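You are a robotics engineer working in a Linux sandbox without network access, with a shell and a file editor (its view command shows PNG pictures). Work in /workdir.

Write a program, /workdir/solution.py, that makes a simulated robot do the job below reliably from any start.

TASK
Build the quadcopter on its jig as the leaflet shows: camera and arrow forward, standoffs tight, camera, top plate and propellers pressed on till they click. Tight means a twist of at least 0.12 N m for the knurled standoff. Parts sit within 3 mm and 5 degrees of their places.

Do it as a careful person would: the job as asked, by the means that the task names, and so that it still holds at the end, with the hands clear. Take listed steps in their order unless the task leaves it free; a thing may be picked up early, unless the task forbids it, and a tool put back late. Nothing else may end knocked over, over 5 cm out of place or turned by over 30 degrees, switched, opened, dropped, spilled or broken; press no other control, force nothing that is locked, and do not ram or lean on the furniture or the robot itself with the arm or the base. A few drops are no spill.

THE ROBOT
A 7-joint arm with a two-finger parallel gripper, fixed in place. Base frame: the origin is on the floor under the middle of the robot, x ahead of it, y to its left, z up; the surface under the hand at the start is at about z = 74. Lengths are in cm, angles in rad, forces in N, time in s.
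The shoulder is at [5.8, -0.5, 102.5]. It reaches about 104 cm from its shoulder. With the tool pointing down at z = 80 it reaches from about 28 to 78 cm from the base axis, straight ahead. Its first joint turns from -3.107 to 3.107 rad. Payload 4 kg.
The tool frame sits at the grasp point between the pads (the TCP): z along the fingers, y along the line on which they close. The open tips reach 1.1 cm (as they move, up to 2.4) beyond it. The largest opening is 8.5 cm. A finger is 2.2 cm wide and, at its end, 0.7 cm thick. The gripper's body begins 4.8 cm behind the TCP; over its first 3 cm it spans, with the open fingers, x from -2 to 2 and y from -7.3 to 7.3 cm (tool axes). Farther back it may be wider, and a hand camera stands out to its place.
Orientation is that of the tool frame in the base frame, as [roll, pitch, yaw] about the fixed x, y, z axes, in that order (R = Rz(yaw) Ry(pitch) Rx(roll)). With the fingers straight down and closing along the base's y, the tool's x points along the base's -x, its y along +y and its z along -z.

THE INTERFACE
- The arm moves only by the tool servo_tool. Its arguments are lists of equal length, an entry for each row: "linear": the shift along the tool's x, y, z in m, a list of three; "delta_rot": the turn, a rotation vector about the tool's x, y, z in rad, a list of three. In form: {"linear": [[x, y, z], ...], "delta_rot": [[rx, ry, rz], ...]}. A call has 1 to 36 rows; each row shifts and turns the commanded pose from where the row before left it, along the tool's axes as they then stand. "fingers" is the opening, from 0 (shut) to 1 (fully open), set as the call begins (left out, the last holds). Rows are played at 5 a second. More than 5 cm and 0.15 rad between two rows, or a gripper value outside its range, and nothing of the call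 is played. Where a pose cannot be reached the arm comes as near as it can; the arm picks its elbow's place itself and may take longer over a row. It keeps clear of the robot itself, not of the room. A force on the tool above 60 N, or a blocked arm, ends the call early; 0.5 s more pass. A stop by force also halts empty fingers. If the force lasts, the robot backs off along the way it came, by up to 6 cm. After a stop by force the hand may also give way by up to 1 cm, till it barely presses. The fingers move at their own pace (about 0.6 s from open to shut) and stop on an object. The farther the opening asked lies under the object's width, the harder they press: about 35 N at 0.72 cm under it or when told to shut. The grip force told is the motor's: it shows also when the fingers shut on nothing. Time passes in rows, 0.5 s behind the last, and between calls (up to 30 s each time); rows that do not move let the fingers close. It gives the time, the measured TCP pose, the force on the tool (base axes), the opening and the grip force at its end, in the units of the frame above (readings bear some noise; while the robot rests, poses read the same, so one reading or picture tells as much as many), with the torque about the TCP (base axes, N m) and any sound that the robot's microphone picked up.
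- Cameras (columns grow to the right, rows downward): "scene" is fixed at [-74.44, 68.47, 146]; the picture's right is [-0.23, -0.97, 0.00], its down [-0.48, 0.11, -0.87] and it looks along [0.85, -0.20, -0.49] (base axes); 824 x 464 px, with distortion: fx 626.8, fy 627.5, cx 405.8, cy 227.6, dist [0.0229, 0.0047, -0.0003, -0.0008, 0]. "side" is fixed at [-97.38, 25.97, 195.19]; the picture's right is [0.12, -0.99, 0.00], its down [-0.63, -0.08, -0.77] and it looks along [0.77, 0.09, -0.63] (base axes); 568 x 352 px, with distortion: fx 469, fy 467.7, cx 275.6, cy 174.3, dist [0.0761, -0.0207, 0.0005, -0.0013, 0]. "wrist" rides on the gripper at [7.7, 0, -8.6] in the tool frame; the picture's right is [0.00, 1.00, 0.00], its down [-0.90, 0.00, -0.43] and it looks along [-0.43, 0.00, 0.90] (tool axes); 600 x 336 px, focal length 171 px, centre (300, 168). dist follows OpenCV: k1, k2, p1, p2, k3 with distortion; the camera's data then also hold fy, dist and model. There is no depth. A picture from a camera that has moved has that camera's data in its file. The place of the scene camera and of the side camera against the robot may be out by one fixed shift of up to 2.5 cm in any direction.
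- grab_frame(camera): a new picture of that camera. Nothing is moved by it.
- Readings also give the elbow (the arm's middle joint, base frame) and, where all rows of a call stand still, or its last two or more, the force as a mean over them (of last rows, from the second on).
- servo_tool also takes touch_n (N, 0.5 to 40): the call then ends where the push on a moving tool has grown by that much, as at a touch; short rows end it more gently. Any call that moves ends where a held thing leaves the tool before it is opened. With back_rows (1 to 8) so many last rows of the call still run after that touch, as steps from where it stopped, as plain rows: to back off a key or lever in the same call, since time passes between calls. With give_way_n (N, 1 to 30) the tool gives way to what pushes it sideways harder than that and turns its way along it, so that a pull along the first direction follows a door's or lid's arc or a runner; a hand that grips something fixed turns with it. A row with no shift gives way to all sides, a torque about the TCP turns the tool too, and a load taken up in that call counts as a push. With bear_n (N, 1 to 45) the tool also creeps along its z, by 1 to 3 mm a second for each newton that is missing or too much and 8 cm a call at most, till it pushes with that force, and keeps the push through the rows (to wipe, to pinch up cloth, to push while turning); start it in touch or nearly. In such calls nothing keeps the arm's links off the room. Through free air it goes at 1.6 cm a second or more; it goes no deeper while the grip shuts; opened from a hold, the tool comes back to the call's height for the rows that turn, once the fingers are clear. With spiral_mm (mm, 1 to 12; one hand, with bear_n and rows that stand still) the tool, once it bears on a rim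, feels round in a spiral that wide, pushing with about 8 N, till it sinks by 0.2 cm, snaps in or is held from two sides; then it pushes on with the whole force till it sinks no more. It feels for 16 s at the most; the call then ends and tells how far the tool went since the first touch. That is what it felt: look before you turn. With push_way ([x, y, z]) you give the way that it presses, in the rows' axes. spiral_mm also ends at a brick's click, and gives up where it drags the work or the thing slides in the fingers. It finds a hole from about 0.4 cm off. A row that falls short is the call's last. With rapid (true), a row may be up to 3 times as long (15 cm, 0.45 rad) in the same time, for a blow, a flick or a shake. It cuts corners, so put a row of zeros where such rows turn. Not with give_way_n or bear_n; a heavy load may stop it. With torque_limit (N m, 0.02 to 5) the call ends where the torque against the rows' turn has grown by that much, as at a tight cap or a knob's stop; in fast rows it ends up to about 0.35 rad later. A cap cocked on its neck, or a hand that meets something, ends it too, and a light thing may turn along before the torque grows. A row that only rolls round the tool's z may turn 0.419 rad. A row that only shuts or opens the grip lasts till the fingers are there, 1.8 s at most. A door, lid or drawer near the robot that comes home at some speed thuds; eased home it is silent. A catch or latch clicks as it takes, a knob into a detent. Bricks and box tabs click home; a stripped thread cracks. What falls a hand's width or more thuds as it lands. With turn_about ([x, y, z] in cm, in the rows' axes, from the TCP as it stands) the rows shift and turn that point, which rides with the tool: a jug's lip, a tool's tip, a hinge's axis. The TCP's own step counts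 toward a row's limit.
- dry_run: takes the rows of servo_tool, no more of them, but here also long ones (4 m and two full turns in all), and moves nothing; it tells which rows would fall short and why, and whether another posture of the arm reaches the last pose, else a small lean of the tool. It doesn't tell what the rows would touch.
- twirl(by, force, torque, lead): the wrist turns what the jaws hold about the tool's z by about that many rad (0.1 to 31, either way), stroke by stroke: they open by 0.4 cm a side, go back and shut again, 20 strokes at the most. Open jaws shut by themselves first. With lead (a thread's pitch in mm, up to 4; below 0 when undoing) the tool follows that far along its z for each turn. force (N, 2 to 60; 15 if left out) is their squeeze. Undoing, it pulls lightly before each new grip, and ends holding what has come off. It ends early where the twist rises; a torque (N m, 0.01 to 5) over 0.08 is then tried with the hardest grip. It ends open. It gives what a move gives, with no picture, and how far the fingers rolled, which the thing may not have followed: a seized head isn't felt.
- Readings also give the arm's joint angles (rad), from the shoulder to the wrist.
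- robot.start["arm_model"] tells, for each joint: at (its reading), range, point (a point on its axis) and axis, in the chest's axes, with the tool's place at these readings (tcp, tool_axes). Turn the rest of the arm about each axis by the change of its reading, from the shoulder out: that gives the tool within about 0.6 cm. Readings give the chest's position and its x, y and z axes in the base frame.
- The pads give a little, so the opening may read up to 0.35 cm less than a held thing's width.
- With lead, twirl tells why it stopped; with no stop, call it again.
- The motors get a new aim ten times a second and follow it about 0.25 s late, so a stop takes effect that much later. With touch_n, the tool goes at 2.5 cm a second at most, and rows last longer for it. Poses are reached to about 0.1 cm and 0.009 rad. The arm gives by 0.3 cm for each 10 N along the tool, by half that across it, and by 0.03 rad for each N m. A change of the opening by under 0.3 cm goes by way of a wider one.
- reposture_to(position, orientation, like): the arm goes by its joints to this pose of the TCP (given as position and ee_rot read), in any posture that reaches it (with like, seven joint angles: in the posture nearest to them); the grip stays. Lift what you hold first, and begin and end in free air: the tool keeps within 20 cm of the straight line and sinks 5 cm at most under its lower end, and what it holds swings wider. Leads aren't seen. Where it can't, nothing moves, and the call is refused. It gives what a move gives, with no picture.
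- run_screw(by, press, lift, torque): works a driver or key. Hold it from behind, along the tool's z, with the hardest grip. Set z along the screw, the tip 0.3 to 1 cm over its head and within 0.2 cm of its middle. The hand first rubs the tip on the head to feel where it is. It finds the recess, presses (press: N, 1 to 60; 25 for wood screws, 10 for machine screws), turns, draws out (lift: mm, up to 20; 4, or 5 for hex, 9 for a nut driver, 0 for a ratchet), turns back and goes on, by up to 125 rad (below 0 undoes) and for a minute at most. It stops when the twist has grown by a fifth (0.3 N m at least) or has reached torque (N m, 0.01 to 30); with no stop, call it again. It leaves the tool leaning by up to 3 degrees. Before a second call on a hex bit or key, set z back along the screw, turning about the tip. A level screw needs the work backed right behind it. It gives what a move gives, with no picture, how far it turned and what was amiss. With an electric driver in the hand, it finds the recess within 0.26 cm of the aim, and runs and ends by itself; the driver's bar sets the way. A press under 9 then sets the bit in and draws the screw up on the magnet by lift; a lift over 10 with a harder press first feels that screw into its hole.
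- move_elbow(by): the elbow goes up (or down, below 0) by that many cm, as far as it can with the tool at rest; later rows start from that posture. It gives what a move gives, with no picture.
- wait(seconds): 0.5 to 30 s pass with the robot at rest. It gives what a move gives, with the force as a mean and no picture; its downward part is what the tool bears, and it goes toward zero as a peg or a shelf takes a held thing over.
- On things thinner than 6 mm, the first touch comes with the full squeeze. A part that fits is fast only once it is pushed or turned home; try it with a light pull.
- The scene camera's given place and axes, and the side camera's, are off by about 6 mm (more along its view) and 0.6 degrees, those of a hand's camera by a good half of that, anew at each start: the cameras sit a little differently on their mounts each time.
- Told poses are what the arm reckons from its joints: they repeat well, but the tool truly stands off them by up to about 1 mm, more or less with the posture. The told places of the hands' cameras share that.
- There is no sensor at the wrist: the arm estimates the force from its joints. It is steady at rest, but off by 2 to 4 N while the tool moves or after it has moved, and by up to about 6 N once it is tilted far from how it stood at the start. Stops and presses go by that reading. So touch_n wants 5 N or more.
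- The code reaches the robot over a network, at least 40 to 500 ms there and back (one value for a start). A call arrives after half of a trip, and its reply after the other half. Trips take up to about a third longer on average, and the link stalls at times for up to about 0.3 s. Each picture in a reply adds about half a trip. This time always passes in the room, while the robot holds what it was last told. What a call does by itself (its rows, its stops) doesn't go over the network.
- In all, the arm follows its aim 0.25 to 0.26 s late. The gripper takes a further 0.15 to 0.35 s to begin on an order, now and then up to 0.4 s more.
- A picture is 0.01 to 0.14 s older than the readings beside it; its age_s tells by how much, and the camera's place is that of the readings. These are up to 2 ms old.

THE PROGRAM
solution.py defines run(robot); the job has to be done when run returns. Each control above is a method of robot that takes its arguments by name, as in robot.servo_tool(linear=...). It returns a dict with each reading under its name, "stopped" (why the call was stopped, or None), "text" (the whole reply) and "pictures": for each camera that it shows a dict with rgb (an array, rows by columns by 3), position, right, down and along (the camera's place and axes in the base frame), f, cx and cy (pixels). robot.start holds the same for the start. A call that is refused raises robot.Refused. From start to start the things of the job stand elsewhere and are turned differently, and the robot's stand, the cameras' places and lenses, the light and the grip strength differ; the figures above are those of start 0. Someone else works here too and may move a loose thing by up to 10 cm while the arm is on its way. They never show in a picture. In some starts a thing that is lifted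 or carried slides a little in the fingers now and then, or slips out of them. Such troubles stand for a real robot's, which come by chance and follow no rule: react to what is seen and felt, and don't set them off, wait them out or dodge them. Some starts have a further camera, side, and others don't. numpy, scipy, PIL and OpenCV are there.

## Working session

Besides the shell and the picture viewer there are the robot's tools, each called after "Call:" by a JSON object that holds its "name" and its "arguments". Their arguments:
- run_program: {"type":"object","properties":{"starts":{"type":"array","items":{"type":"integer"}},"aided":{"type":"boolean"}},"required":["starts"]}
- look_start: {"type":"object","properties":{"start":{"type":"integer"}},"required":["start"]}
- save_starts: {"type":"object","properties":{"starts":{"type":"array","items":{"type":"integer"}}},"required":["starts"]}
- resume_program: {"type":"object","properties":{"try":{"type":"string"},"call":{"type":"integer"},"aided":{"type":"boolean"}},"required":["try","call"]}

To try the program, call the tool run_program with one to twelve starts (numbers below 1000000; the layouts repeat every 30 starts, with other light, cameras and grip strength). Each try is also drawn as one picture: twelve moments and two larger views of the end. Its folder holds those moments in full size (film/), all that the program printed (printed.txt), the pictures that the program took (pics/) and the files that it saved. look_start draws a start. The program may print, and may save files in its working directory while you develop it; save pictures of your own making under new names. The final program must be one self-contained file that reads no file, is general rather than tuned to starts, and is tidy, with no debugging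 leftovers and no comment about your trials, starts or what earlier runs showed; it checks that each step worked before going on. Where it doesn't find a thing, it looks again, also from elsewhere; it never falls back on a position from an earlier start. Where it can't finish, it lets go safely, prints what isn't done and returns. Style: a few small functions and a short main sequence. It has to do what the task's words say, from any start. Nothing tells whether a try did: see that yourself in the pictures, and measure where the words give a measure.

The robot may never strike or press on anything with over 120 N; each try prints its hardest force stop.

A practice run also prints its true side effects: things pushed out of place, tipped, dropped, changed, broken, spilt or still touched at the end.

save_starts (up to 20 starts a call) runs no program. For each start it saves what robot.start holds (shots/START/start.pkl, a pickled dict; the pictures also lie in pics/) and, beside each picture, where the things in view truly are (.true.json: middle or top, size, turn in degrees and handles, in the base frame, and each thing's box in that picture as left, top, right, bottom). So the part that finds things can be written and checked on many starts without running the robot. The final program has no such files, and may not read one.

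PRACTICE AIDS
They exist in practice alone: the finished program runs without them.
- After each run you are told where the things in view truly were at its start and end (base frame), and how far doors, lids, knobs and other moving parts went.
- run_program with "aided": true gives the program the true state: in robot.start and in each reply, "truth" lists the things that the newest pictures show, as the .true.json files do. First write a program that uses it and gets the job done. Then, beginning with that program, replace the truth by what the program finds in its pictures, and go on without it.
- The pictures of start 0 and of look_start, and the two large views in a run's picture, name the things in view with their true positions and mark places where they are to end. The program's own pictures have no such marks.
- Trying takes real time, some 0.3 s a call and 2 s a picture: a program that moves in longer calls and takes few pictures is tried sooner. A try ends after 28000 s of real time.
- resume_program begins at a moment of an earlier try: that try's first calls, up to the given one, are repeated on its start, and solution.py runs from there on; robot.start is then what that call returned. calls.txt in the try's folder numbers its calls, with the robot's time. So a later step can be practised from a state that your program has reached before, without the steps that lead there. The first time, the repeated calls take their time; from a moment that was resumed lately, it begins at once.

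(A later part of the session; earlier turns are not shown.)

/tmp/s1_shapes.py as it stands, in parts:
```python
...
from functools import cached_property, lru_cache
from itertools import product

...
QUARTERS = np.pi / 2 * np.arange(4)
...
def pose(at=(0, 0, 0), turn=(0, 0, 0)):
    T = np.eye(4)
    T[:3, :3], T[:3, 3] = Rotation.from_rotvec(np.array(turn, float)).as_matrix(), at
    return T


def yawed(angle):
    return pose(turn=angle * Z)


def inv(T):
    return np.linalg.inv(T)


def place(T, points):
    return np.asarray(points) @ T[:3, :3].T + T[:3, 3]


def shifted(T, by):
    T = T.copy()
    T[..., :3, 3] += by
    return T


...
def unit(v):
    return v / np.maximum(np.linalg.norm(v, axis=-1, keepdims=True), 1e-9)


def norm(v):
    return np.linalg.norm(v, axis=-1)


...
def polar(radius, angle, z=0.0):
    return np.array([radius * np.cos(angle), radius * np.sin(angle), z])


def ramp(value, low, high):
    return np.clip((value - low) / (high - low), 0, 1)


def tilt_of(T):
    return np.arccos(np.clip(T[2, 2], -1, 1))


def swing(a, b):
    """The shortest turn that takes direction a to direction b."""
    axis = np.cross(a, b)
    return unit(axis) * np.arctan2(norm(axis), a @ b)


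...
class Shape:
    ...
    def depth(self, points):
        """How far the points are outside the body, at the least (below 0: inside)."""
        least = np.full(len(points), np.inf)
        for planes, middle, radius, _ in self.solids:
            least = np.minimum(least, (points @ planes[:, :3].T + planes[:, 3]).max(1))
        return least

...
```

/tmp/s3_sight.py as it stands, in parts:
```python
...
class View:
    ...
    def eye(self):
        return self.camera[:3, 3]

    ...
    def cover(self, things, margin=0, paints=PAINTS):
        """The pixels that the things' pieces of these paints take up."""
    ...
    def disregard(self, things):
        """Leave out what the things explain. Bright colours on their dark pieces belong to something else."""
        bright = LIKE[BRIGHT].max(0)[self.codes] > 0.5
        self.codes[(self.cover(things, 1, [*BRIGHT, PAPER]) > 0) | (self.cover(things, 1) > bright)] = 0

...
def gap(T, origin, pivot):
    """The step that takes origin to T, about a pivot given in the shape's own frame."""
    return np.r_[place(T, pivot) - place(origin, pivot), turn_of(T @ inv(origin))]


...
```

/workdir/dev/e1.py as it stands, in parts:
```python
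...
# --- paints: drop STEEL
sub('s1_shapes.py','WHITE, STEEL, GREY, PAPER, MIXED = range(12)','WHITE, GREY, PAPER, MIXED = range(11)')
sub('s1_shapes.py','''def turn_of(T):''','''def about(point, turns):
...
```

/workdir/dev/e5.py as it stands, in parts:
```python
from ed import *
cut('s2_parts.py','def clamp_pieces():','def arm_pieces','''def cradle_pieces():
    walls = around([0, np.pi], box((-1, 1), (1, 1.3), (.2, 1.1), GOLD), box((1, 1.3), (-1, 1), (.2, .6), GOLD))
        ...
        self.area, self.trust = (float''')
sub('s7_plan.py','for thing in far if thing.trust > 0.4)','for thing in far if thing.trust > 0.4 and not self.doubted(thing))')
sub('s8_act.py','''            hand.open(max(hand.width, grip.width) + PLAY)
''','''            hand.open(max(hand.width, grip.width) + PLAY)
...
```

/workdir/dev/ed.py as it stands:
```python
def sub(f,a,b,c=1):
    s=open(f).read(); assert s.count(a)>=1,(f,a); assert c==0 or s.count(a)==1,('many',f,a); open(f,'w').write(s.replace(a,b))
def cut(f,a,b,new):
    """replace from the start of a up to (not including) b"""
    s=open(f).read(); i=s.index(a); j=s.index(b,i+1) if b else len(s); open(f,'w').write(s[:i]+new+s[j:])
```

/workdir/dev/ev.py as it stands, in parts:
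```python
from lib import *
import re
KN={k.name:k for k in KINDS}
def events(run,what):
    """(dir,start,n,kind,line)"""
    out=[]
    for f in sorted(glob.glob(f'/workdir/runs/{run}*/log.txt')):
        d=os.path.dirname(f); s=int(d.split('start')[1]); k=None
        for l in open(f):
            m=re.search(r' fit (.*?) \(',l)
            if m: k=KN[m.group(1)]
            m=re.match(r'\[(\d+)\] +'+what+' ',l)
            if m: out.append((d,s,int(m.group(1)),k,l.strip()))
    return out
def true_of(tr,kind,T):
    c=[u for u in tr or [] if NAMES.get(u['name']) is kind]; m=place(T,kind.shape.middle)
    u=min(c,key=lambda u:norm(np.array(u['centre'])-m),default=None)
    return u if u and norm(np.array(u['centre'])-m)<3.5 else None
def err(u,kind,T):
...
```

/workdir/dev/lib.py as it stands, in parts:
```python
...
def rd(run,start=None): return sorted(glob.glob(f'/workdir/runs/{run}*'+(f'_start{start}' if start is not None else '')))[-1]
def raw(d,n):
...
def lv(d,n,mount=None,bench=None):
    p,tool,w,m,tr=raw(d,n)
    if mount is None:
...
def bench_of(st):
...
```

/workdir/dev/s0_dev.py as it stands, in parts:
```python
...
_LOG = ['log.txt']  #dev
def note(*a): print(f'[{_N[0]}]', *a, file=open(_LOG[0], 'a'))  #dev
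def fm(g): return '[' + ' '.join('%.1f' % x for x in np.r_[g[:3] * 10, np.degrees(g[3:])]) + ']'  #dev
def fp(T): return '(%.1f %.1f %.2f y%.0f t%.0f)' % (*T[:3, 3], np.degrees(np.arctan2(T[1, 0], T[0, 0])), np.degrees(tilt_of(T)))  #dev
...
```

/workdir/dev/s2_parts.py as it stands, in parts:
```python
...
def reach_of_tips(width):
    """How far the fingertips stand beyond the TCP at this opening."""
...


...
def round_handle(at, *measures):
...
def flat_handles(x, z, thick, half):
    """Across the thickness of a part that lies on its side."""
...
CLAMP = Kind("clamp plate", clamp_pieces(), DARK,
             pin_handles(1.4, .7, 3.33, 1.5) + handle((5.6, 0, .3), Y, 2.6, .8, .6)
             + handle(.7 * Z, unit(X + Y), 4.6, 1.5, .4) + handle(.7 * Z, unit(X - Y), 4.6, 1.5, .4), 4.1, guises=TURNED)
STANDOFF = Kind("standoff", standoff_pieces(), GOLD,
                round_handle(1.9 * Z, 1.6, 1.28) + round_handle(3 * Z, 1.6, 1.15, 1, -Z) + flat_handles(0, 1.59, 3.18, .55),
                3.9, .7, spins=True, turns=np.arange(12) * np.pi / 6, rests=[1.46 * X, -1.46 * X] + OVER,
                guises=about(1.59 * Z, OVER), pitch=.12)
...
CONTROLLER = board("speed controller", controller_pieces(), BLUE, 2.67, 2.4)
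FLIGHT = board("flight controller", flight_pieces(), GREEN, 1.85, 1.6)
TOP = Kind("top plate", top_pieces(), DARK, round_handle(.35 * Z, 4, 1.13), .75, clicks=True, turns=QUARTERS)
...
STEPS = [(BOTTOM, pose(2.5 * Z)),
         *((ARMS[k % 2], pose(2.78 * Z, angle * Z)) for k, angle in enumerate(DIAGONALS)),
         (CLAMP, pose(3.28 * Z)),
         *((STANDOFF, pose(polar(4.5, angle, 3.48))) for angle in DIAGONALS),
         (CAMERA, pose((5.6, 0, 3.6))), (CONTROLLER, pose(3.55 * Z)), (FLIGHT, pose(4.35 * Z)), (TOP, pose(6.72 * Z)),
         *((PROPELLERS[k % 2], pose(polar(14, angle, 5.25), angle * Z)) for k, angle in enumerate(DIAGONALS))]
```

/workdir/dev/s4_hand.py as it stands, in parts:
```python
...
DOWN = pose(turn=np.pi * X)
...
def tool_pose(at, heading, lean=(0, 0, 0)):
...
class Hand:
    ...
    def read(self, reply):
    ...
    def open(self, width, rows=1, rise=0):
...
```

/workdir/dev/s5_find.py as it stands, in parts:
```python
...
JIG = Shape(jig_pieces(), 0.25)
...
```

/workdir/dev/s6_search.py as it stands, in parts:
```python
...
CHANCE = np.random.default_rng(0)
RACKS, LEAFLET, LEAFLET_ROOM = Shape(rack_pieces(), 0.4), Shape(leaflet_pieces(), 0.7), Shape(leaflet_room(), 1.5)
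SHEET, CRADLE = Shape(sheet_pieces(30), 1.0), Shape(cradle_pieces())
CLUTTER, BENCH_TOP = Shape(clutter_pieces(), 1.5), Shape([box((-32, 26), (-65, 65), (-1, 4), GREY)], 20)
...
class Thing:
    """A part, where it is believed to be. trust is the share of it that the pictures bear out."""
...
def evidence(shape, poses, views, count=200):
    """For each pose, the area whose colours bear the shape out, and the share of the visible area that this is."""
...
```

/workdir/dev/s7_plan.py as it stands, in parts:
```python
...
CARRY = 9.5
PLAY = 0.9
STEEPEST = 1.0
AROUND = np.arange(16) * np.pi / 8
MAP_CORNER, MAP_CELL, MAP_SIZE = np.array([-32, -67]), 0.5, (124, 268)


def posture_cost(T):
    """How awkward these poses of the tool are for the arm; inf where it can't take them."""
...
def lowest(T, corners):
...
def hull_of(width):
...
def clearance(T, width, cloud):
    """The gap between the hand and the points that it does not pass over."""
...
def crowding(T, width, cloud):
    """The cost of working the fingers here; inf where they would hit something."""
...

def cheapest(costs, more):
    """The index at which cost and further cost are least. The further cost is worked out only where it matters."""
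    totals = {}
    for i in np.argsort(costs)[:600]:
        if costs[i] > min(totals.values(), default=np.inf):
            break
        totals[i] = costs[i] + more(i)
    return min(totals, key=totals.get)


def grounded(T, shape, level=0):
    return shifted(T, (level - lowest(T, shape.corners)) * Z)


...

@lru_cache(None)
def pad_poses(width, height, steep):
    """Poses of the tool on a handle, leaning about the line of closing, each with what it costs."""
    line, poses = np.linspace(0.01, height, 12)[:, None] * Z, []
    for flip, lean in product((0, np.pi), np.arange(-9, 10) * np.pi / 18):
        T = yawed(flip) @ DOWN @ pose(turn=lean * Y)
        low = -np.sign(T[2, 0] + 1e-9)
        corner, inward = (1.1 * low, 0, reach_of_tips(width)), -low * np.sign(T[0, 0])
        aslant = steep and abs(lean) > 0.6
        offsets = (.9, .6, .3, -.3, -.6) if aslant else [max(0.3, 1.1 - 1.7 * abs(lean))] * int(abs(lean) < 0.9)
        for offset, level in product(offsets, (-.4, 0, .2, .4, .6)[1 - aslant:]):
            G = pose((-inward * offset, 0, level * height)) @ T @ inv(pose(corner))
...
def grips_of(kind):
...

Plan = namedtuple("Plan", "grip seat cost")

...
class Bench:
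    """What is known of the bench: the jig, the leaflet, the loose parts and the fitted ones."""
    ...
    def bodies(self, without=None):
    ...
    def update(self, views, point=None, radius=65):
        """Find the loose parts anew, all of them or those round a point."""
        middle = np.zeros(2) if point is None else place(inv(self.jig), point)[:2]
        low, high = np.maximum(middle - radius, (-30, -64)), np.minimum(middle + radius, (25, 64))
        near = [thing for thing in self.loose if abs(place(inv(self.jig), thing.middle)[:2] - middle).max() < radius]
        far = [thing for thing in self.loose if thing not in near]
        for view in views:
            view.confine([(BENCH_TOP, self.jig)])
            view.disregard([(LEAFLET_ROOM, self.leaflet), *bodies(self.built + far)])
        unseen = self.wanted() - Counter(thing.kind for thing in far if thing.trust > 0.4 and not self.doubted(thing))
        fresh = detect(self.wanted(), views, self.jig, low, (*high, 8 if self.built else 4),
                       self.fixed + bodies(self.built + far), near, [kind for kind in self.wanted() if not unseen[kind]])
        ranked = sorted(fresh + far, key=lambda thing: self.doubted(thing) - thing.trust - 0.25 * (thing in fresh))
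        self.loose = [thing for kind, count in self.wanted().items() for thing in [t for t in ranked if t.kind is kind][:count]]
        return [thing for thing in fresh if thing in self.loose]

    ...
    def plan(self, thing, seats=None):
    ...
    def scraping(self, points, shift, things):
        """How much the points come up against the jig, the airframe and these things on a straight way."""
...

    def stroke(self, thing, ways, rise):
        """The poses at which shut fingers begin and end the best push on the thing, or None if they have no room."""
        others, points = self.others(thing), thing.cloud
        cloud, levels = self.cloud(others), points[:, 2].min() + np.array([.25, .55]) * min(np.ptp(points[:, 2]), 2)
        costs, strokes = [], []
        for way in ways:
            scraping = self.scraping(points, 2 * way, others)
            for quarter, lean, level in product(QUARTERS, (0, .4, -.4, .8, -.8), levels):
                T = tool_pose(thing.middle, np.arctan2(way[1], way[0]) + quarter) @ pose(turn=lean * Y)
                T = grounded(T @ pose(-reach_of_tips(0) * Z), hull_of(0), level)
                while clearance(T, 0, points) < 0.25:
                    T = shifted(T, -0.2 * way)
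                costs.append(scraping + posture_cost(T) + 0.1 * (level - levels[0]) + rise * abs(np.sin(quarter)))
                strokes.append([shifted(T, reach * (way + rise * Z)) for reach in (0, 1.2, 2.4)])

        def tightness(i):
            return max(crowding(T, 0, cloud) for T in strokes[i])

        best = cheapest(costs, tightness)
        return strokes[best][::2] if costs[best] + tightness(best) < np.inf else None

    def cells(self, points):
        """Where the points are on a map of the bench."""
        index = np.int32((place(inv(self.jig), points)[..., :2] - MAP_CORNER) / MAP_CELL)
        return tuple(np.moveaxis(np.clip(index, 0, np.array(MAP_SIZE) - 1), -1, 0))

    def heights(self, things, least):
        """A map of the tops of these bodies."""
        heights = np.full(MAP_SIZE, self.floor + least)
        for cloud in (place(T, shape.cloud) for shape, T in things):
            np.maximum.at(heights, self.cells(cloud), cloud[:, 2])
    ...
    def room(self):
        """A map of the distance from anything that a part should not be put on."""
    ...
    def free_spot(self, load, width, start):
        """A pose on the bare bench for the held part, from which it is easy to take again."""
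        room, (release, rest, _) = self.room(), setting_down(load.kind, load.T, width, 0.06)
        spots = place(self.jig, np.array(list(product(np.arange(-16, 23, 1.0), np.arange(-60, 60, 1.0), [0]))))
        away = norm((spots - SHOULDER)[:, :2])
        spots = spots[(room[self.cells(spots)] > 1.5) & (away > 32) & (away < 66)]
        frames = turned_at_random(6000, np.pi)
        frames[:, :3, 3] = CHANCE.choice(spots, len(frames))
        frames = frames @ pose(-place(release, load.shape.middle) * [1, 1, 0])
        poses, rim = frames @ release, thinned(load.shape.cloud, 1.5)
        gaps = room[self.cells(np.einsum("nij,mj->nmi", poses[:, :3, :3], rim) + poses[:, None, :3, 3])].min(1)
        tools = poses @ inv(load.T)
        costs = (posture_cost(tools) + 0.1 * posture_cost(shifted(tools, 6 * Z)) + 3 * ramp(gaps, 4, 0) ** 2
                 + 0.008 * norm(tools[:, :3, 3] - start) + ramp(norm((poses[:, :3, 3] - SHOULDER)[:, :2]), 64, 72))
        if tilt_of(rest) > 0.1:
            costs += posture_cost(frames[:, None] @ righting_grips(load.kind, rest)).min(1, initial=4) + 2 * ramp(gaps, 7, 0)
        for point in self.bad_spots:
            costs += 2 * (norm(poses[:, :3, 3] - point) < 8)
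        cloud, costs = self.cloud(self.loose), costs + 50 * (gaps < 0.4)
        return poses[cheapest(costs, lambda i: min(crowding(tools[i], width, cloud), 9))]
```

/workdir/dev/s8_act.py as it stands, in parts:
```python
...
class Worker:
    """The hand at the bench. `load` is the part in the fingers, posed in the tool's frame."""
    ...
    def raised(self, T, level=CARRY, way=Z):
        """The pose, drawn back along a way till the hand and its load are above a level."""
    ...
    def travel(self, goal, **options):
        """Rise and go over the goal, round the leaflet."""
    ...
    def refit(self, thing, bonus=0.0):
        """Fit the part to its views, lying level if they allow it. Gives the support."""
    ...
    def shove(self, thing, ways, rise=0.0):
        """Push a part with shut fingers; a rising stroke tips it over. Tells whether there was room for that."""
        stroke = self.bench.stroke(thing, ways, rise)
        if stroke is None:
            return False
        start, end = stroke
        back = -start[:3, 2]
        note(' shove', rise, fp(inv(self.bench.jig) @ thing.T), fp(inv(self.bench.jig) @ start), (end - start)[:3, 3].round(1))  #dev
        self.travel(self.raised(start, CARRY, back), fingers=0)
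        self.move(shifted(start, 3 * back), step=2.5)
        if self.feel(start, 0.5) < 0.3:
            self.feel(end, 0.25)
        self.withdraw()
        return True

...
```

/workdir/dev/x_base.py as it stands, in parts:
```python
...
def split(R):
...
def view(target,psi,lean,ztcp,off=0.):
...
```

```bash
cd /workdir/dev && cat > e.py <<'E'
from ed import *
cut('s7_plan.py','    def stroke(self','    def cells(self','''    def stroke(self, thing, ways, rise):
        """The poses at which shut fingers begin and end the best push on the thing, or None if they have no room."""
        others, points = self.others(thing), thing.cloud
        cloud, levels = self.cloud(others), points[:, 2].min() + np.array([.25, .55]) * min(np.ptp(points[:, 2]), 2)
        cloud = cloud[(cloud[:, 2] > points[:, 2].min() + 0.2) & (norm(cloud - thing.middle) < 30)]
        reaches, tree, tries, costs = np.arange(7) * 0.4, KDTree(cloud), [], []
        for way in ways:
            hemmed = 10 * np.exp(-tree.query(points + reaches[:, None, None] * way)[0]).mean(1) + 0.3 * reaches[::-1]
            toll = self.scraping(points, 2 * way, others) + hemmed.min()
            for quarter, lean, level, side in product(QUARTERS, PUSH_LEANS, levels, (0, .9, -.9)):
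                T = tool_pose(thing.middle + side * np.cross(way, Z), np.arctan2(way[1], way[0]) + quarter) @ lean
                tries.append((grounded(T @ pose(-reach_of_tips(0) * Z), hull_of(0), level), way, hemmed - hemmed.min()))
                costs.append(toll + 0.1 * (level - levels[0]) + rise * abs(np.sin(quarter)) + 0.6 * abs(side))

        def path(i):
            T, way, _ = tries[i]
            while clearance(T, 0, points) < 0.25:
                T = shifted(T, -0.2 * way)
            return list(takewhile(lambda T: clearance(T, 0, cloud) > 0.1, (shifted(T, r * (way + rise * Z)) for r in reaches)))

        def shortfall(i):
            poses = path(i)
            if len(poses) < 3 or clearance(poses[2], 0, points) > 0:
                return np.inf
            return tries[i][2][len(poses) - 1] + ramp(min(clearance(T, 0, cloud) for T in poses), 0.7, 0) ** 2

        best = cheapest(costs + posture_cost(np.array([T for T, *_ in tries])), shortfall, len(tries))
        return None if best is None else (path(best)[0], path(best)[-1])

''')
cut('s7_plan.py','def cheapest','def grounded','''def cheapest(costs, more, patience):
    """The index at which cost and further cost are least, or None. The further cost is worked out only where it matters."""
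    best, least = None, np.inf
    for i in np.argsort(costs)[:patience]:
        if costs[i] >= least:
            break
        if (total := costs[i] + more(i)) < least:
            best, least = i, total
    return best


''')
sub('s7_plan.py','poses[cheapest(costs, lambda i: min(crowding(tools[i], width, cloud), 9))]','poses[cheapest(np.minimum(costs, 999), lambda i: min(crowding(tools[i], width, cloud), 9), 600)]')
sub('s7_plan.py','AROUND = np.arange(16) * np.pi / 8\n','AROUND = np.arange(16) * np.pi / 8\nPUSH_LEANS = [np.eye(4), *(pose(turn=angle * axis) for angle in (.4, -.4, .8, -.8, 1, -1) for axis in (X, Y))]\n')
sub('s1_shapes.py','import product','import product, takewhile')
E
python3 e.py; cat > tmc2.py <<'E'
from ev import *
import sys
rng=np.random.default_rng(int(sys.argv[3]) if len(sys.argv)>3 else 0)
kn=sys.argv[1]; N=int(sys.argv[2]); k=KN[kn]
jigs=[raw(rd('024',s),30)[0]['state'] for s in (30,31,33,34,35,36,37,39,44,45,47,49)]
first=[i for i,(kk,_) in enumerate(STEPS) if kk is k][0]
n=0
while n<N:
    st=jigs[rng.integers(len(jigs))]; b=Bench(st['jig'],st['leaflet']); b.built=b.airframe[:first+(rng.integers(4) if k is STANDOFF else 0)]
    r=rng.integers(len(k.rests)); T=grounded(yawed(rng.uniform(0,7))@k.rests[r],k.shape,.6)
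    p=rng.uniform(-11,11,2); T=shifted(T,np.r_[p-place(T,k.shape.middle)[:2],0]); t=Thing(k,b.jig@T)
    dep=lambda t:min(sh.depth(place(inv(P),t.cloud)).min() for sh,P in [(JIG,b.jig)]+bodies(b.built))
    if not -.02<dep(t)<.75: continue
    n+=1; b.loose=[t]; out=[fp(pose(place(T,k.shape.middle))@pose(-T[:3,3])@T)]; t0=time.time()
    for it in range(6):
        if b.plan(t).grip: out.append('GRIP'); break
        s=b.stroke(t,[polar(1,a) for a in AROUND],0)
        if not s: out.append('NONE'); break
        w=(s[1]-s[0])[:3,3]; m=0
        while clearance(s[1],0,t.cloud)<0 or (m<norm(w)-.5):
            t.T=shifted(t.T,.1*unit(w)); m+=.1
            if dep(t)<-.05: t.T=shifted(t.T,-.1*unit(w)); out.append('blk'); break
        out.append('%.1f@%.0f/l%.0f'%(m,np.degrees(np.arctan2(*(w@b.jig[:3,:3])[1::-1])),np.degrees(tilt_of(s[0]@DOWN))))
    print(*out,'t%.0f'%(time.time()-t0))
E
export OMP_NUM_THREADS=1; (timeout 500 python3 -u tmc2.py standoff 14 1 > /tmp/m1.txt 2>&1 &) ; timeout 500 python3 -u tmc2.py standoff 14 2 | cat; cat /tmp/m1.txt
```

```text
(9.3 -0.6 2.22 y128 t180) GRIP t2
(-6.6 8.5 1.37 y42 t84) 0.9@-90/l0 0.6@-112/l0 0.3@-112/l46 0.3@-90/l57 0.3@0/l23 0.3@-90/l57 t106
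(8.8 7.4 1.37 y-177 t84) 1.6@135/l23 1.2@-67/l23 0.9@135/l0 0.9@-45/l0 0.9@135/l0 0.9@-45/l0 t96
(5.8 -2.0 1.37 y-123 t84) 0.9@113/l0 0.5@135/l0 0.4@113/l23 blk 0.1@113/l23 blk 0.1@113/l23 blk 0.1@113/l23 t162
(8.1 6.5 1.37 y2 t84) 1.7@135/l0 0.4@-45/l0 0.8@-45/l23 0.9@135/l0 0.8@-45/l0 0.9@135/l0 t99
(1.1 -4.6 2.22 y77 t0) GRIP t8
(-3.7 6.3 2.22 y-144 t180) GRIP t10
(-5.3 7.5 2.22 y-122 t180) GRIP t8
(-7.7 7.0 1.37 y-58 t84) 0.8@45/l0 GRIP t11
(-6.8 6.7 1.37 y-44 t84) GRIP t2
(-6.3 3.1 1.37 y113 t84) GRIP t7
(8.1 2.9 1.37 y173 t84) GRIP t5
(6.0 6.4 1.37 y30 t84) GRIP t1
(5.9 0.6 1.37 y118 t84) GRIP t2
(-5.2 7.7 1.37 y41 t84) 2.0@135/l0 2.2@-45/l23 2.0@135/l0 2.2@-45/l23 2.2@-22/l46 GRIP t76
(-3.0 5.7 2.22 y-107 t0) GRIP t8
(5.1 2.2 1.37 y-15 t84) 0.4@-135/l0 0.5@-135/l23 blk 0.3@-157/l46 NONE t112
(-10.0 -7.2 2.22 y54 t180) GRIP t9
(7.2 -9.6 2.22 y9 t0) 1.9@158/l46 GRIP t20
(8.2 -1.8 2.22 y136 t0) GRIP t0
```

```bash
cd /workdir/dev && cat > e.py <<'E'
from ed import *
cut('s7_plan.py','    def stroke(self','    def cells(self','''    def stroke(self, thing, ways, rise):
        """The best push on the thing: the opening, and the poses at which it begins and ends. None if there is no room."""
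        others, points = self.others(thing), thing.cloud
        cloud, levels = self.cloud(others), points[:, 2].min() + np.array([.25, .55]) * min(np.ptp(points[:, 2]), 2)
        cloud = cloud[(cloud[:, 2] > points[:, 2].min() + 0.2) & (norm(cloud - thing.middle) < 30)]
        reaches, tree, tries, costs = np.arange(8) * 0.4, KDTree(cloud), [], []
        for way in ways:
            hemmed = 15 * np.exp(-tree.query(points + reaches[:, None, None] * way)[0]).mean(1) + 0.3 * reaches[::-1]
            toll, frame = self.scraping(points, 2 * way, others) + hemmed.min(), pose(thing.middle, swing(X, way))
            for (width, T), level, side in product(pushers(), levels, (0, .9, -.9)):
                tries.append((grounded(frame @ shifted(T, side * Y), hull_of(width), level), width, way, hemmed - hemmed.min()))
                costs.append(toll + 0.1 * (level - levels[0]) + rise * abs(T[0, 1]) + 0.6 * abs(side) + 0.04 * width)

        def path(T, width, way, _):
            while clearance(T, width, points) < 0.25:
                T = shifted(T, -0.2 * way)
            poses = (shifted(T, reach * (way + rise * Z)) for reach in reaches)
            return list(takewhile(lambda T: clearance(T, width, cloud) > 0.1, poses))

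        def shortfall(i):
            poses, (_, width, _, losses) = path(*tries[i]), tries[i]
            if len(poses) < 3 or clearance(poses[2], width, points) > 0:
                return np.inf
            return losses[len(poses) - 1] + ramp(clearance(poses[0], width, cloud), 0.7, 0) ** 2

        best = cheapest(costs + posture_cost(np.array([T for T, *_ in tries])), shortfall, len(tries))
        return None if best is None else (tries[best][1], path(*tries[best])[0], path(*tries[best])[-1])

''')
sub('s7_plan.py','PUSH_LEANS = [np.eye(4), *(pose(turn=angle * axis) for angle in (.4, -.4, .8, -.8, 1, -1) for axis in (X, Y))]\n','')
sub('s7_plan.py','Plan = namedtuple(','''@lru_cache(None)
def pushers():
    """Openings and poses of the tool for a push along x at the origin: with both fingers shut, or with one of them alone."""
    both = [(0, tool_pose((0, 0, 0), quarter) @ pose(turn=lean * Y) @ pose(-reach_of_tips(0) * Z))
            for quarter, lean in product(QUARTERS, (0, .4, -.4, .8, -.8))]
    alone = [(8.5, tool_pose((0, 0, 0), side * np.pi / 2, -lean * Y) @ pose((0, side * 4.25, -reach_of_tips(8.5))))
             for side, lean in product((1, -1), (0, .6, .8, 1))]
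    return both + alone


Plan = namedtuple(''')
sub('s7_plan.py','pose(thing.middle, swing(X, way))','pose(thing.middle, np.arctan2(way[1], way[0]) * Z)')
sub('s8_act.py','start, end = stroke','width, start, end = stroke')
sub('s8_act.py','self.travel(self.raised(start, CARRY, back), fingers=0)','self.travel(self.raised(start, CARRY, back), fingers=width / 8.5)')
sub('s8_act.py',"note(' shove', rise,","note(' shove', rise, width,")
sub('s8_act.py','"""Push a part with shut fingers; a rising','"""Push a part with the fingertips; a rising')
sub('tmc2.py',"w=(s[1]-s[0])[:3,3]; m=0","W,*s=s; w=(s[1]-s[0])[:3,3]; m=0")
sub('tmc2.py',"clearance(s[1],0,t.cloud)","clearance(s[1],W,t.cloud)")
sub('tmc2.py',"out.append('%.1f@","out.append('o'*(W>0)+'%.1f@")
E
python3 e.py; cat > t.py <<'E'
from ev import *
for w,T in pushers()[20:]:
    print(w,place(T,[[0,4.25,reach_of_tips(8.5)],[0,-4.25,reach_of_tips(8.5)]]).round(1).tolist(),T[:3,2].round(2))
E
python3 t.py
export OMP_NUM_THREADS=1; (timeout 500 python3 -u tmc2.py standoff 14 1 > /tmp/m1.txt 2>&1 &) ; timeout 500 python3 -u tmc2.py standoff 14 2 | cat; sleep 20; cat /tmp/m1.txt
```

```text
8.5 [[8.5, -0.0, 0.0], [0.0, 0.0, 0.0]] [ 0. -0. -1.]
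8.5 [[7.0, -0.0, 4.8], [0.0, 0.0, 0.0]] [ 0.56 -0.   -0.83]
8.5 [[5.9, -0.0, 6.1], [0.0, 0.0, 0.0]] [ 0.72 -0.   -0.7 ]
8.5 [[4.6, -0.0, 7.2], [0.0, 0.0, 0.0]] [ 0.84 -0.   -0.54]
8.5 [[0.0, 0.0, 0.0], [8.5, 0.0, -0.0]] [-0. -0. -1.]
8.5 [[0.0, 0.0, 0.0], [7.0, 0.0, 4.8]] [ 0.56 -0.   -0.83]
8.5 [[0.0, 0.0, 0.0], [5.9, 0.0, 6.1]] [ 0.72 -0.   -0.7 ]
8.5 [[0.0, 0.0, 0.0], [4.6, 0.0, 7.2]] [ 0.84 -0.   -0.54]
(9.3 -0.6 2.22 y128 t180) GRIP t2
(-6.6 8.5 1.37 y42 t84) 1.2@-90/l0 o2.0@-112/l57 1.2@23/l0 o1.2@-112/l57 0.9@45/l0 o0.8@-112/l57 t56
(8.8 7.4 1.37 y-177 t84) o0.9@-45/l57 GRIP t10
(5.8 -2.0 1.37 y-123 t84) 0.4@135/l23 0.4@135/l0 0.4@135/l0 blk 0.2@135/l0 blk 0.1@135/l23 blk 0.1@135/l23 t89
(8.1 6.5 1.37 y2 t84) 1.7@135/l0 o1.7@113/l57 GRIP t20
(1.1 -4.6 2.22 y77 t0) GRIP t7
(7.0 -8.4 1.37 y-173 t84) o2.5@45/l46 2.3@135/l23 2.3@-135/l23 o1.9@45/l34 o0.4@68/l57 2.3@-135/l23 t59
(-5.6 3.1 2.22 y19 t180) 2.5@135/l23 GRIP t23
(-5.1 -5.3 1.37 y30 t84) o2.5@135/l57 GRIP t8
(9.9 -7.6 1.37 y-99 t84) 2.5@135/l23 o2.0@-135/l0 o1.2@-135/l46 2.3@135/l23 2.4@-45/l23 2.3@135/l23 t58
(4.7 -5.8 1.37 y108 t84) o2.4@45/l34 o0.8@45/l57 1.6@112/l0 0.5@112/l0 0.4@112/l0 0.5@157/l0 t64
(-7.1 -4.3 1.37 y64 t84) 2.4@-45/l0 GRIP t10
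(-1.8 -5.1 1.37 y111 t84) GRIP t4
(-4.6 -3.9 1.37 y24 t84) o1.7@135/l57 GRIP t10
(-3.7 6.3 2.22 y-144 t180) GRIP t10
(-5.3 7.5 2.22 y-122 t180) GRIP t8
(-7.7 7.0 1.37 y-58 t84) 0.8@45/l0 GRIP t11
(-6.8 6.7 1.37 y-44 t84) GRIP t2
(-6.3 3.1 1.37 y113 t84) GRIP t5
(8.1 2.9 1.37 y173 t84) GRIP t4
(6.0 6.4 1.37 y30 t84) GRIP t1
(5.9 0.6 1.37 y118 t84) GRIP t2
(-5.2 7.7 1.37 y41 t84) 0.8@-67/l0 0.4@158/l0 0.9@-135/l0 o1.6@-135/l57 0.8@45/l0 o0.8@-135/l57 t62
(-3.0 5.7 2.22 y-107 t0) GRIP t7
(5.1 2.2 1.37 y-15 t84) 0.4@-135/l0 0.3@-157/l23 blk 0.3@-157/l23 blk o0.1@-157/l34 blk o0.1@-157/l34 blk o0.1@-157/l34 t104
(-10.0 -7.2 2.22 y54 t180) GRIP t7
(7.2 -9.6 2.22 y9 t0) 2.3@135/l23 GRIP t19
(8.2 -1.8 2.22 y136 t0) GRIP t0
```

```bash
cd /workdir/dev && cat > e.py <<'E'
from ed import *
sub('s7_plan.py',"np.arange(8) * 0.4, KDTree(cloud), [], []","np.arange(8) * 0.4, KDTree(cloud[:, :2]), [], []")
sub('s7_plan.py',"hemmed = 15 * np.exp(-tree.query(points + reaches[:, None, None] * way)[0]).mean(1) + 0.3 * reaches[::-1]",
 "gaps = tree.query((points + reaches[:, None, None] * way)[..., :2])[0]\n            hemmed = 2 * (3 - np.minimum(gaps, 3).mean(1)) + 0.2 * reaches[::-1]")
sub('s2_parts.py',"round_handle(3 * Z, 1.6, 1.15, 1, -Z) + flat_handles(0, 1.59, 3.18, .55),","round_handle(3 * Z, 1.6, 1.15, 1, -Z) + flat_handles(0, 1.59, 3.18, .55)\n                + round_handle(1.3 * Z, 1.18, 1.3, 1.5, -Z) + round_handle(.1 * Z, 1.18, 1, 2),")
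E
python3 e.py
export OMP_NUM_THREADS=1; (timeout 500 python3 -u tmc2.py standoff 14 1 > /tmp/m1.txt 2>&1 &) ; timeout 500 python3 -u tmc2.py standoff 14 2 | cat; sleep 40; cat /tmp/m1.txt
```

```text
(9.3 -0.6 2.22 y128 t180) GRIP t6
(-6.6 8.5 1.37 y42 t84) 0.6@-112/l0 o2.4@-112/l57 0.6@0/l0 o0.4@-112/l57 0.4@-22/l0 0.3@0/l0 t91
(8.8 7.4 1.37 y-177 t84) o0.9@-45/l57 GRIP t14
(5.8 -2.0 1.37 y-123 t84) 0.5@-180/l0 0.5@158/l0 blk 0.3@135/l0 blk 0.1@158/l23 blk 0.1@158/l23 blk 0.1@158/l23 t96
(8.1 6.5 1.37 y2 t84) o0.8@-45/l46 GRIP t12
(1.1 -4.6 2.22 y77 t0) GRIP t7
(7.0 -8.4 1.37 y-173 t84) o2.5@45/l46 2.3@135/l23 2.3@-135/l23 o1.9@45/l34 o0.4@68/l57 2.3@-135/l23 t70
(-5.6 3.1 2.22 y19 t180) GRIP t15
(-5.1 -5.3 1.37 y30 t84) o2.5@135/l57 GRIP t10
(9.9 -7.6 1.37 y-99 t84) 2.5@135/l23 o2.0@-135/l0 o1.2@-135/l46 2.3@135/l23 2.4@-45/l23 2.3@135/l23 t77
(4.7 -5.8 1.37 y108 t84) o1.2@-135/l57 GRIP t12
(-7.1 -4.3 1.37 y64 t84) GRIP t3
(-1.8 -5.1 1.37 y111 t84) GRIP t5
(-4.6 -3.9 1.37 y24 t84) o1.7@135/l57 GRIP t14
(-3.7 6.3 2.22 y-144 t180) GRIP t22
(-5.3 7.5 2.22 y-122 t180) GRIP t19
(-7.7 7.0 1.37 y-58 t84) o1.9@-135/l57 GRIP t16
(-6.8 6.7 1.37 y-44 t84) GRIP t2
(-6.3 3.1 1.37 y113 t84) GRIP t6
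(8.1 2.9 1.37 y173 t84) GRIP t7
(6.0 6.4 1.37 y30 t84) GRIP t2
(5.9 0.6 1.37 y118 t84) GRIP t3
(-5.2 7.7 1.37 y41 t84) 2.4@135/l0 2.6@-45/l23 2.4@135/l0 GRIP t40
(-3.0 5.7 2.22 y-107 t0) GRIP t10
(5.1 2.2 1.37 y-15 t84) 0.3@-157/l0 blk 0.7@-157/l23 blk o0.1@-157/l34 blk o0.1@-157/l34 blk o0.1@-157/l34 blk o0.1@-157/l34 t114
(-10.0 -7.2 2.22 y54 t180) GRIP t10
(7.2 -9.6 2.22 y9 t0) 2.3@135/l23 GRIP t19
(8.2 -1.8 2.22 y136 t0) GRIP t0
```

```bash
cd /workdir/dev && cat > t.py <<'E'
from ev import *
k=STANDOFF
st=raw(rd('024',30),30)[0]['state']; b=Bench(st['jig'],st['leaflet']); b.built=b.airframe[:7]
def mk(x,y,yaw,r=1):
    T=grounded(yawed(np.radians(yaw))@k.rests[r],k.shape,.6); T=shifted(T,np.r_[np.array([x,y])-place(T,k.shape.middle)[:2],0]); return Thing(k,b.jig@T)
for a in [(9.9,-7.6,-99),(8.1,-5.8,-99),(8.1,-5.8,-99,2),(7.0,-9.1,0,3)]:
    t=mk(*a); b.loose=[t]; cl=b.cloud([]); near=cl[norm(cl-t.middle)<30]; G=grips_of(k); tools=t.T@np.array([g.pose for g in G]); pc=posture_cost(tools)
    R=[]
    for i in np.flatnonzero(np.isfinite(pc)):
        g=G[i]
        if lowest(tools[i],hull_of(g.width).corners)<b.floor+.6: continue
        R.append((min(clearance(tools[i],g.width,near),clearance(tools[i],g.width+PLAY,near)),clearance(tools[i],g.width+.5,near),g.width,g.extra,np.degrees(tilt_of(tools[i]@DOWN)),*g.pose[:3,3]))
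    R.sort(reverse=True); print(a,len(G),len(R),(inv(b.jig)@t.T)[:3,2].round(2)); print(np.array(R[:6]))
E
python3 t.py
```

```text
(9.9, -7.6, -99) 16600 192 [-0.98  0.16  0.11]
[[-0.31 -0.29  1.18  2.92  6.37  0.    2.07 -0.58]
 [-0.33 -0.34  3.18  2.92 40.4  -0.32  2.12  1.59]
 [-0.33 -0.33  3.18  2.92 40.4  -0.32  2.34  1.59]
 [-0.33 -0.33  3.18  2.92 40.4  -0.32  2.34  1.59]
 [-0.33 -0.34  3.18  2.92 40.4  -0.32  2.12  1.59]
 [-0.33 -0.34  1.6   2.92 13.63  0.    1.55  4.51]]
(8.1, -5.8, -99) 16600 188 [-0.98  0.16  0.11]
[[-0.29 -0.14  1.18  2.92 26.37  0.    2.15 -0.54]
 [-0.31 -0.35  1.18   inf 19.93 -0.56  2.08  1.54]
 [-0.31 -0.24  1.18  2.92 46.37  0.    2.01 -0.55]
 [-0.33 -0.31  1.6   2.92 16.25 -0.53  1.99  1.9 ]
 [-0.34 -0.29  1.18  2.92  6.37  0.    2.07  0.2 ]
 [-0.34 -0.29  1.18  2.92  6.37  0.    2.07 -0.06]]
(8.1, -5.8, -99, 2) 16600 196 [ 0.98 -0.16  0.11]
[[-0.09 -0.    1.6   2.92 15.27 -0.48 -1.78  4.16]
 [-0.15 -0.02  1.6   2.92 16.23 -0.53 -1.99  3.77]
 [-0.2  -0.14  1.6   2.92 19.96 -0.56 -2.07  3.74]
 [-0.23 -0.05  1.6   2.92 15.27 -0.48 -1.78  3.91]
 [-0.25 -0.18  1.6   2.92 16.23 -0.53 -1.99  3.51]
 [-0.25 -0.29  1.6   2.92 16.23 -0.53 -1.99  3.26]]
(7.0, -9.1, 0, 3) 16600 2727 [ 0. -0. -1.]
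[[-0.03 -0.05  1.18  3.29 40.01 -1.12  1.12 -0.7 ]
 [-0.06 -0.03  1.18  6.28 50.01 -1.    1.74 -0.55]
 [-0.12 -0.02  1.6   6.28 40.01 -1.12  1.12  0.48]
 [-0.12 -0.12  1.18  6.28 40.01  0.37 -0.1  -1.74]
 [-0.13 -0.11  1.18  6.28  9.99 -0.13  0.03 -2.  ]
 [-0.13 -0.09  1.18  6.28  9.99 -0.13  0.   -2.  ]]
```

```bash
cd /workdir/dev && cat > e.py <<'E'
from ed import *
sub('s7_plan.py',"levels, (0, .9, -.9))","levels, (0, .9, -.9, 1.8, -1.8))")
sub('s7_plan.py',"+ 0.6 * abs(side) + 0.04 * width","+ 0.4 * abs(side) + 0.04 * width")
sub('s7_plan.py',"toll, frame = self.scraping(points, 2 * way, others) + hemmed.min(), pose(thing.middle, np.arctan2(way[1], way[0]) * Z)",
 "toll = self.scraping(points, 2 * way, others) + hemmed.min() + CHANCE.uniform(0, 0.5)\n            frame = pose(thing.middle, np.arctan2(way[1], way[0]) * Z)")
sub('s2_parts.py'," + round_handle(.1 * Z, 1.18, 1, 2),",",")
sub('s7_plan.py',"view.disregard([(LEAFLET_ROOM, self.leaflet), *bodies(self.built + far)])","view.disregard([(LEAFLET_ROOM, self.leaflet), *bodies(self.built + far)])\n            view.codes[view.cover([(CLUTTER, self.jig)]) > 0] = 0")
E
python3 e.py
cat > t.py <<'E'
from ev import *
import lib
class H: pass
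# triples of empty-handed views near the airframe's middle
seen=Counter()
for d in sorted(glob.glob('/workdir/runs/02[124]_*')):
    s=int(d.split('start')[1]); L=open(d+'/log.txt').read()
    for m in re.finditer(r'^\[(\d+)\] (look round| seat| fit)',L,re.M):
        n=int(m.group(1))
        try: R=[raw(d,q) for q in (n-2,n-1,n)]
        except Exception: continue
        st=R[0][0]['state']
        if not st or any(r[0]['state']['load'] for r in R) or any(r[2]<8 for r in R): continue
        c=np.mean([place(inv(st['jig']),r[1][:3,3]) for r in R],0); nb=len(st['built'])
        if norm(c[:2])>9: continue
        for k,i in ((CLAMP,5),(CONTROLLER,11),(FLIGHT,12),(TOP,13)):
            there=nb>i or (s==39 and k is CLAMP and n>72)
            if not (i<=nb<=i+3 or (k is CONTROLLER and nb==10)) or seen[k.name,there]>=5: continue
            seen[k.name,there]+=1
            V=[lv(d,q) for q in (n-2,n-1,n)]; b=bench_of(st); b.built=b.built[:i]; t=Thing(k,b.airframe[i].T); t.views=V
            col=evidence(k.shape,t.T[None],V)[1][0]; cr=evidence(CRADLE,t.T[None],V)[1][0]
            lib._LOG[0]='/dev/null'; sh=Worker(H(),b).refit(t)
            print(os.path.basename(d),n,k.name,'THERE' if there else 'absent',nb,'h %.0f'%c[2],'col %.2f cradle %.2f sup %.2f'%(col,cr,sh),fm(gap(t.T,b.airframe[i].T,k.shape.middle)),'col after %.2f'%evidence(k.shape,t.T[None],V)[1][0])
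E
OMP_NUM_THREADS=1 timeout 550 python3 -u t.py | sort -k3,5
```

```text
021_start21 128 clamp plate THERE 7 h 18 col 0.92 cradle 0.71 sup 0.56 [0.1 0.2 -0.1 0.0 0.0 0.4] col after 0.91
021_start28 135 clamp plate THERE 6 h 18 col 0.77 cradle 0.27 sup 0.58 [0.7 0.4 -0.8 -0.0 -0.0 0.2] col after 0.83
021_start28 138 clamp plate THERE 6 h 13 col 0.78 cradle 0.41 sup 0.61 [1.2 0.1 -0.0 -0.0 -0.0 0.1] col after 0.81
021_start28 141 clamp plate THERE 6 h 18 col 0.85 cradle 0.28 sup 0.59 [1.0 -0.0 -0.2 -0.0 -0.0 0.0] col after 0.87
021_start28 144 clamp plate THERE 6 h 12 col 0.74 cradle 0.33 sup 0.62 [1.1 0.1 0.3 -0.0 -0.0 -0.0] col after 0.83
021_start28 120 clamp plate absent 5 h 18 col 0.58 cradle -0.72 sup 0.52 [0.2 -0.1 -7.8 -0.1 0.2 0.4] col after 0.63
021_start18 289 flight controller THERE 13 h 18 col 0.32 cradle -0.34 sup 0.43 [0.5 0.7 -0.1 0.0 0.0 -1.3] col after 0.33
021_start18 319 flight controller THERE 13 h 13 col 0.33 cradle -0.21 sup 0.70 [0.5 0.5 0.5 0.1 0.9 -0.4] col after 0.38
021_start18 322 flight controller THERE 13 h 18 col 0.29 cradle -0.25 sup 0.54 [0.4 0.6 0.5 0.0 0.0 -0.8] col after 0.29
021_start5 174 flight controller THERE 15 h 18 col -0.26 cradle -0.31 sup 0.07 [-0.5 -0.7 1.3 0.0 0.0 -1.7] col after -0.29
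021_start5 177 flight controller THERE 15 h 13 col -0.41 cradle -0.30 sup 0.07 [-2.8 4.9 8.2 -0.0 0.0 94.3] col after -0.38
021_start27 166 flight controller absent 12 h 18 col -0.35 cradle -0.33 sup 0.05 [3.5 -9.6 12.7 0.0 0.0 -141.7] col after -0.25
021_start18 289 speed controller THERE 13 h 18 col -0.27 cradle -0.07 sup 0.28 [1.5 1.3 -6.5 5.2 -14.3 -0.2] col after -0.18
021_start18 319 speed controller THERE 13 h 13 col -0.18 cradle -0.04 sup 0.27 [0.7 0.8 -0.6 0.0 0.0 -0.1] col after -0.18
021_start18 322 speed controller THERE 13 h 18 col -0.18 cradle -0.15 sup 0.17 [1.0 2.1 2.2 0.0 0.0 -2.8] col after -0.19
021_start27 166 speed controller THERE 12 h 18 col 0.76 cradle -0.06 sup 0.70 [0.1 0.3 0.5 -3.6 -2.6 0.2] col after 0.77
021_start1 221 speed controller absent 10 h 12 col -0.25 cradle 0.77 sup 0.00 [-7.5 -6.7 3.7 -139.0 114.4 0.0] col after -0.25
021_start1 229 speed controller absent 10 h 18 col -0.26 cradle -0.14 sup 0.07 [-9.9 21.5 29.5 0.0 -0.0 12.5] col after -0.02
021_start18 217 speed controller absent 10 h 18 col -0.25 cradle -0.04 sup 0.01 [2.5 4.7 -11.7 0.0 0.0 13.7] col after -0.20
021_start18 244 speed controller absent 10 h 18 col -0.26 cradle -0.02 sup 0.00 [-13.4 -0.7 3.1 0.0 0.0 -97.4] col after -0.25
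021_start18 250 speed controller absent 10 h 18 col -0.25 cradle -0.13 sup 0.01 [-2.2 0.2 3.3 -128.1 -126.5 -0.0] col after -0.26
021_start5 174 top plate THERE 15 h 18 col 0.86 cradle -0.54 sup 0.71 [0.1 -0.6 0.6 0.0 0.0 -0.7] col after 0.85
021_start5 177 top plate THERE 15 h 13 col 0.84 cradle -0.54 sup 0.69 [-0.1 -0.3 0.5 0.0 0.0 -0.6] col after 0.85
021_start5 182 top plate THERE 15 h 18 col 0.79 cradle -0.37 sup 0.65 [0.5 -0.9 0.9 0.0 0.0 -0.8] col after 0.76
021_start5 185 top plate THERE 15 h 13 col 0.72 cradle -0.60 sup 0.67 [0.1 -0.8 0.6 0.0 0.0 -0.8] col after 0.78
021_start18 289 top plate absent 13 h 18 col 0.19 cradle -0.31 sup 0.34 [-1.0 2.0 -34.4 0.0 0.0 0.0] col after 0.41
021_start18 319 top plate absent 13 h 13 col 0.20 cradle -0.44 sup 0.42 [1.6 0.1 -29.2 0.0 0.0 -0.4] col after 0.37
021_start18 322 top plate absent 13 h 18 col 0.10 cradle -0.56 sup 0.25 [1.2 -2.7 -20.9 0.0 0.0 2.4] col after 0.27
```

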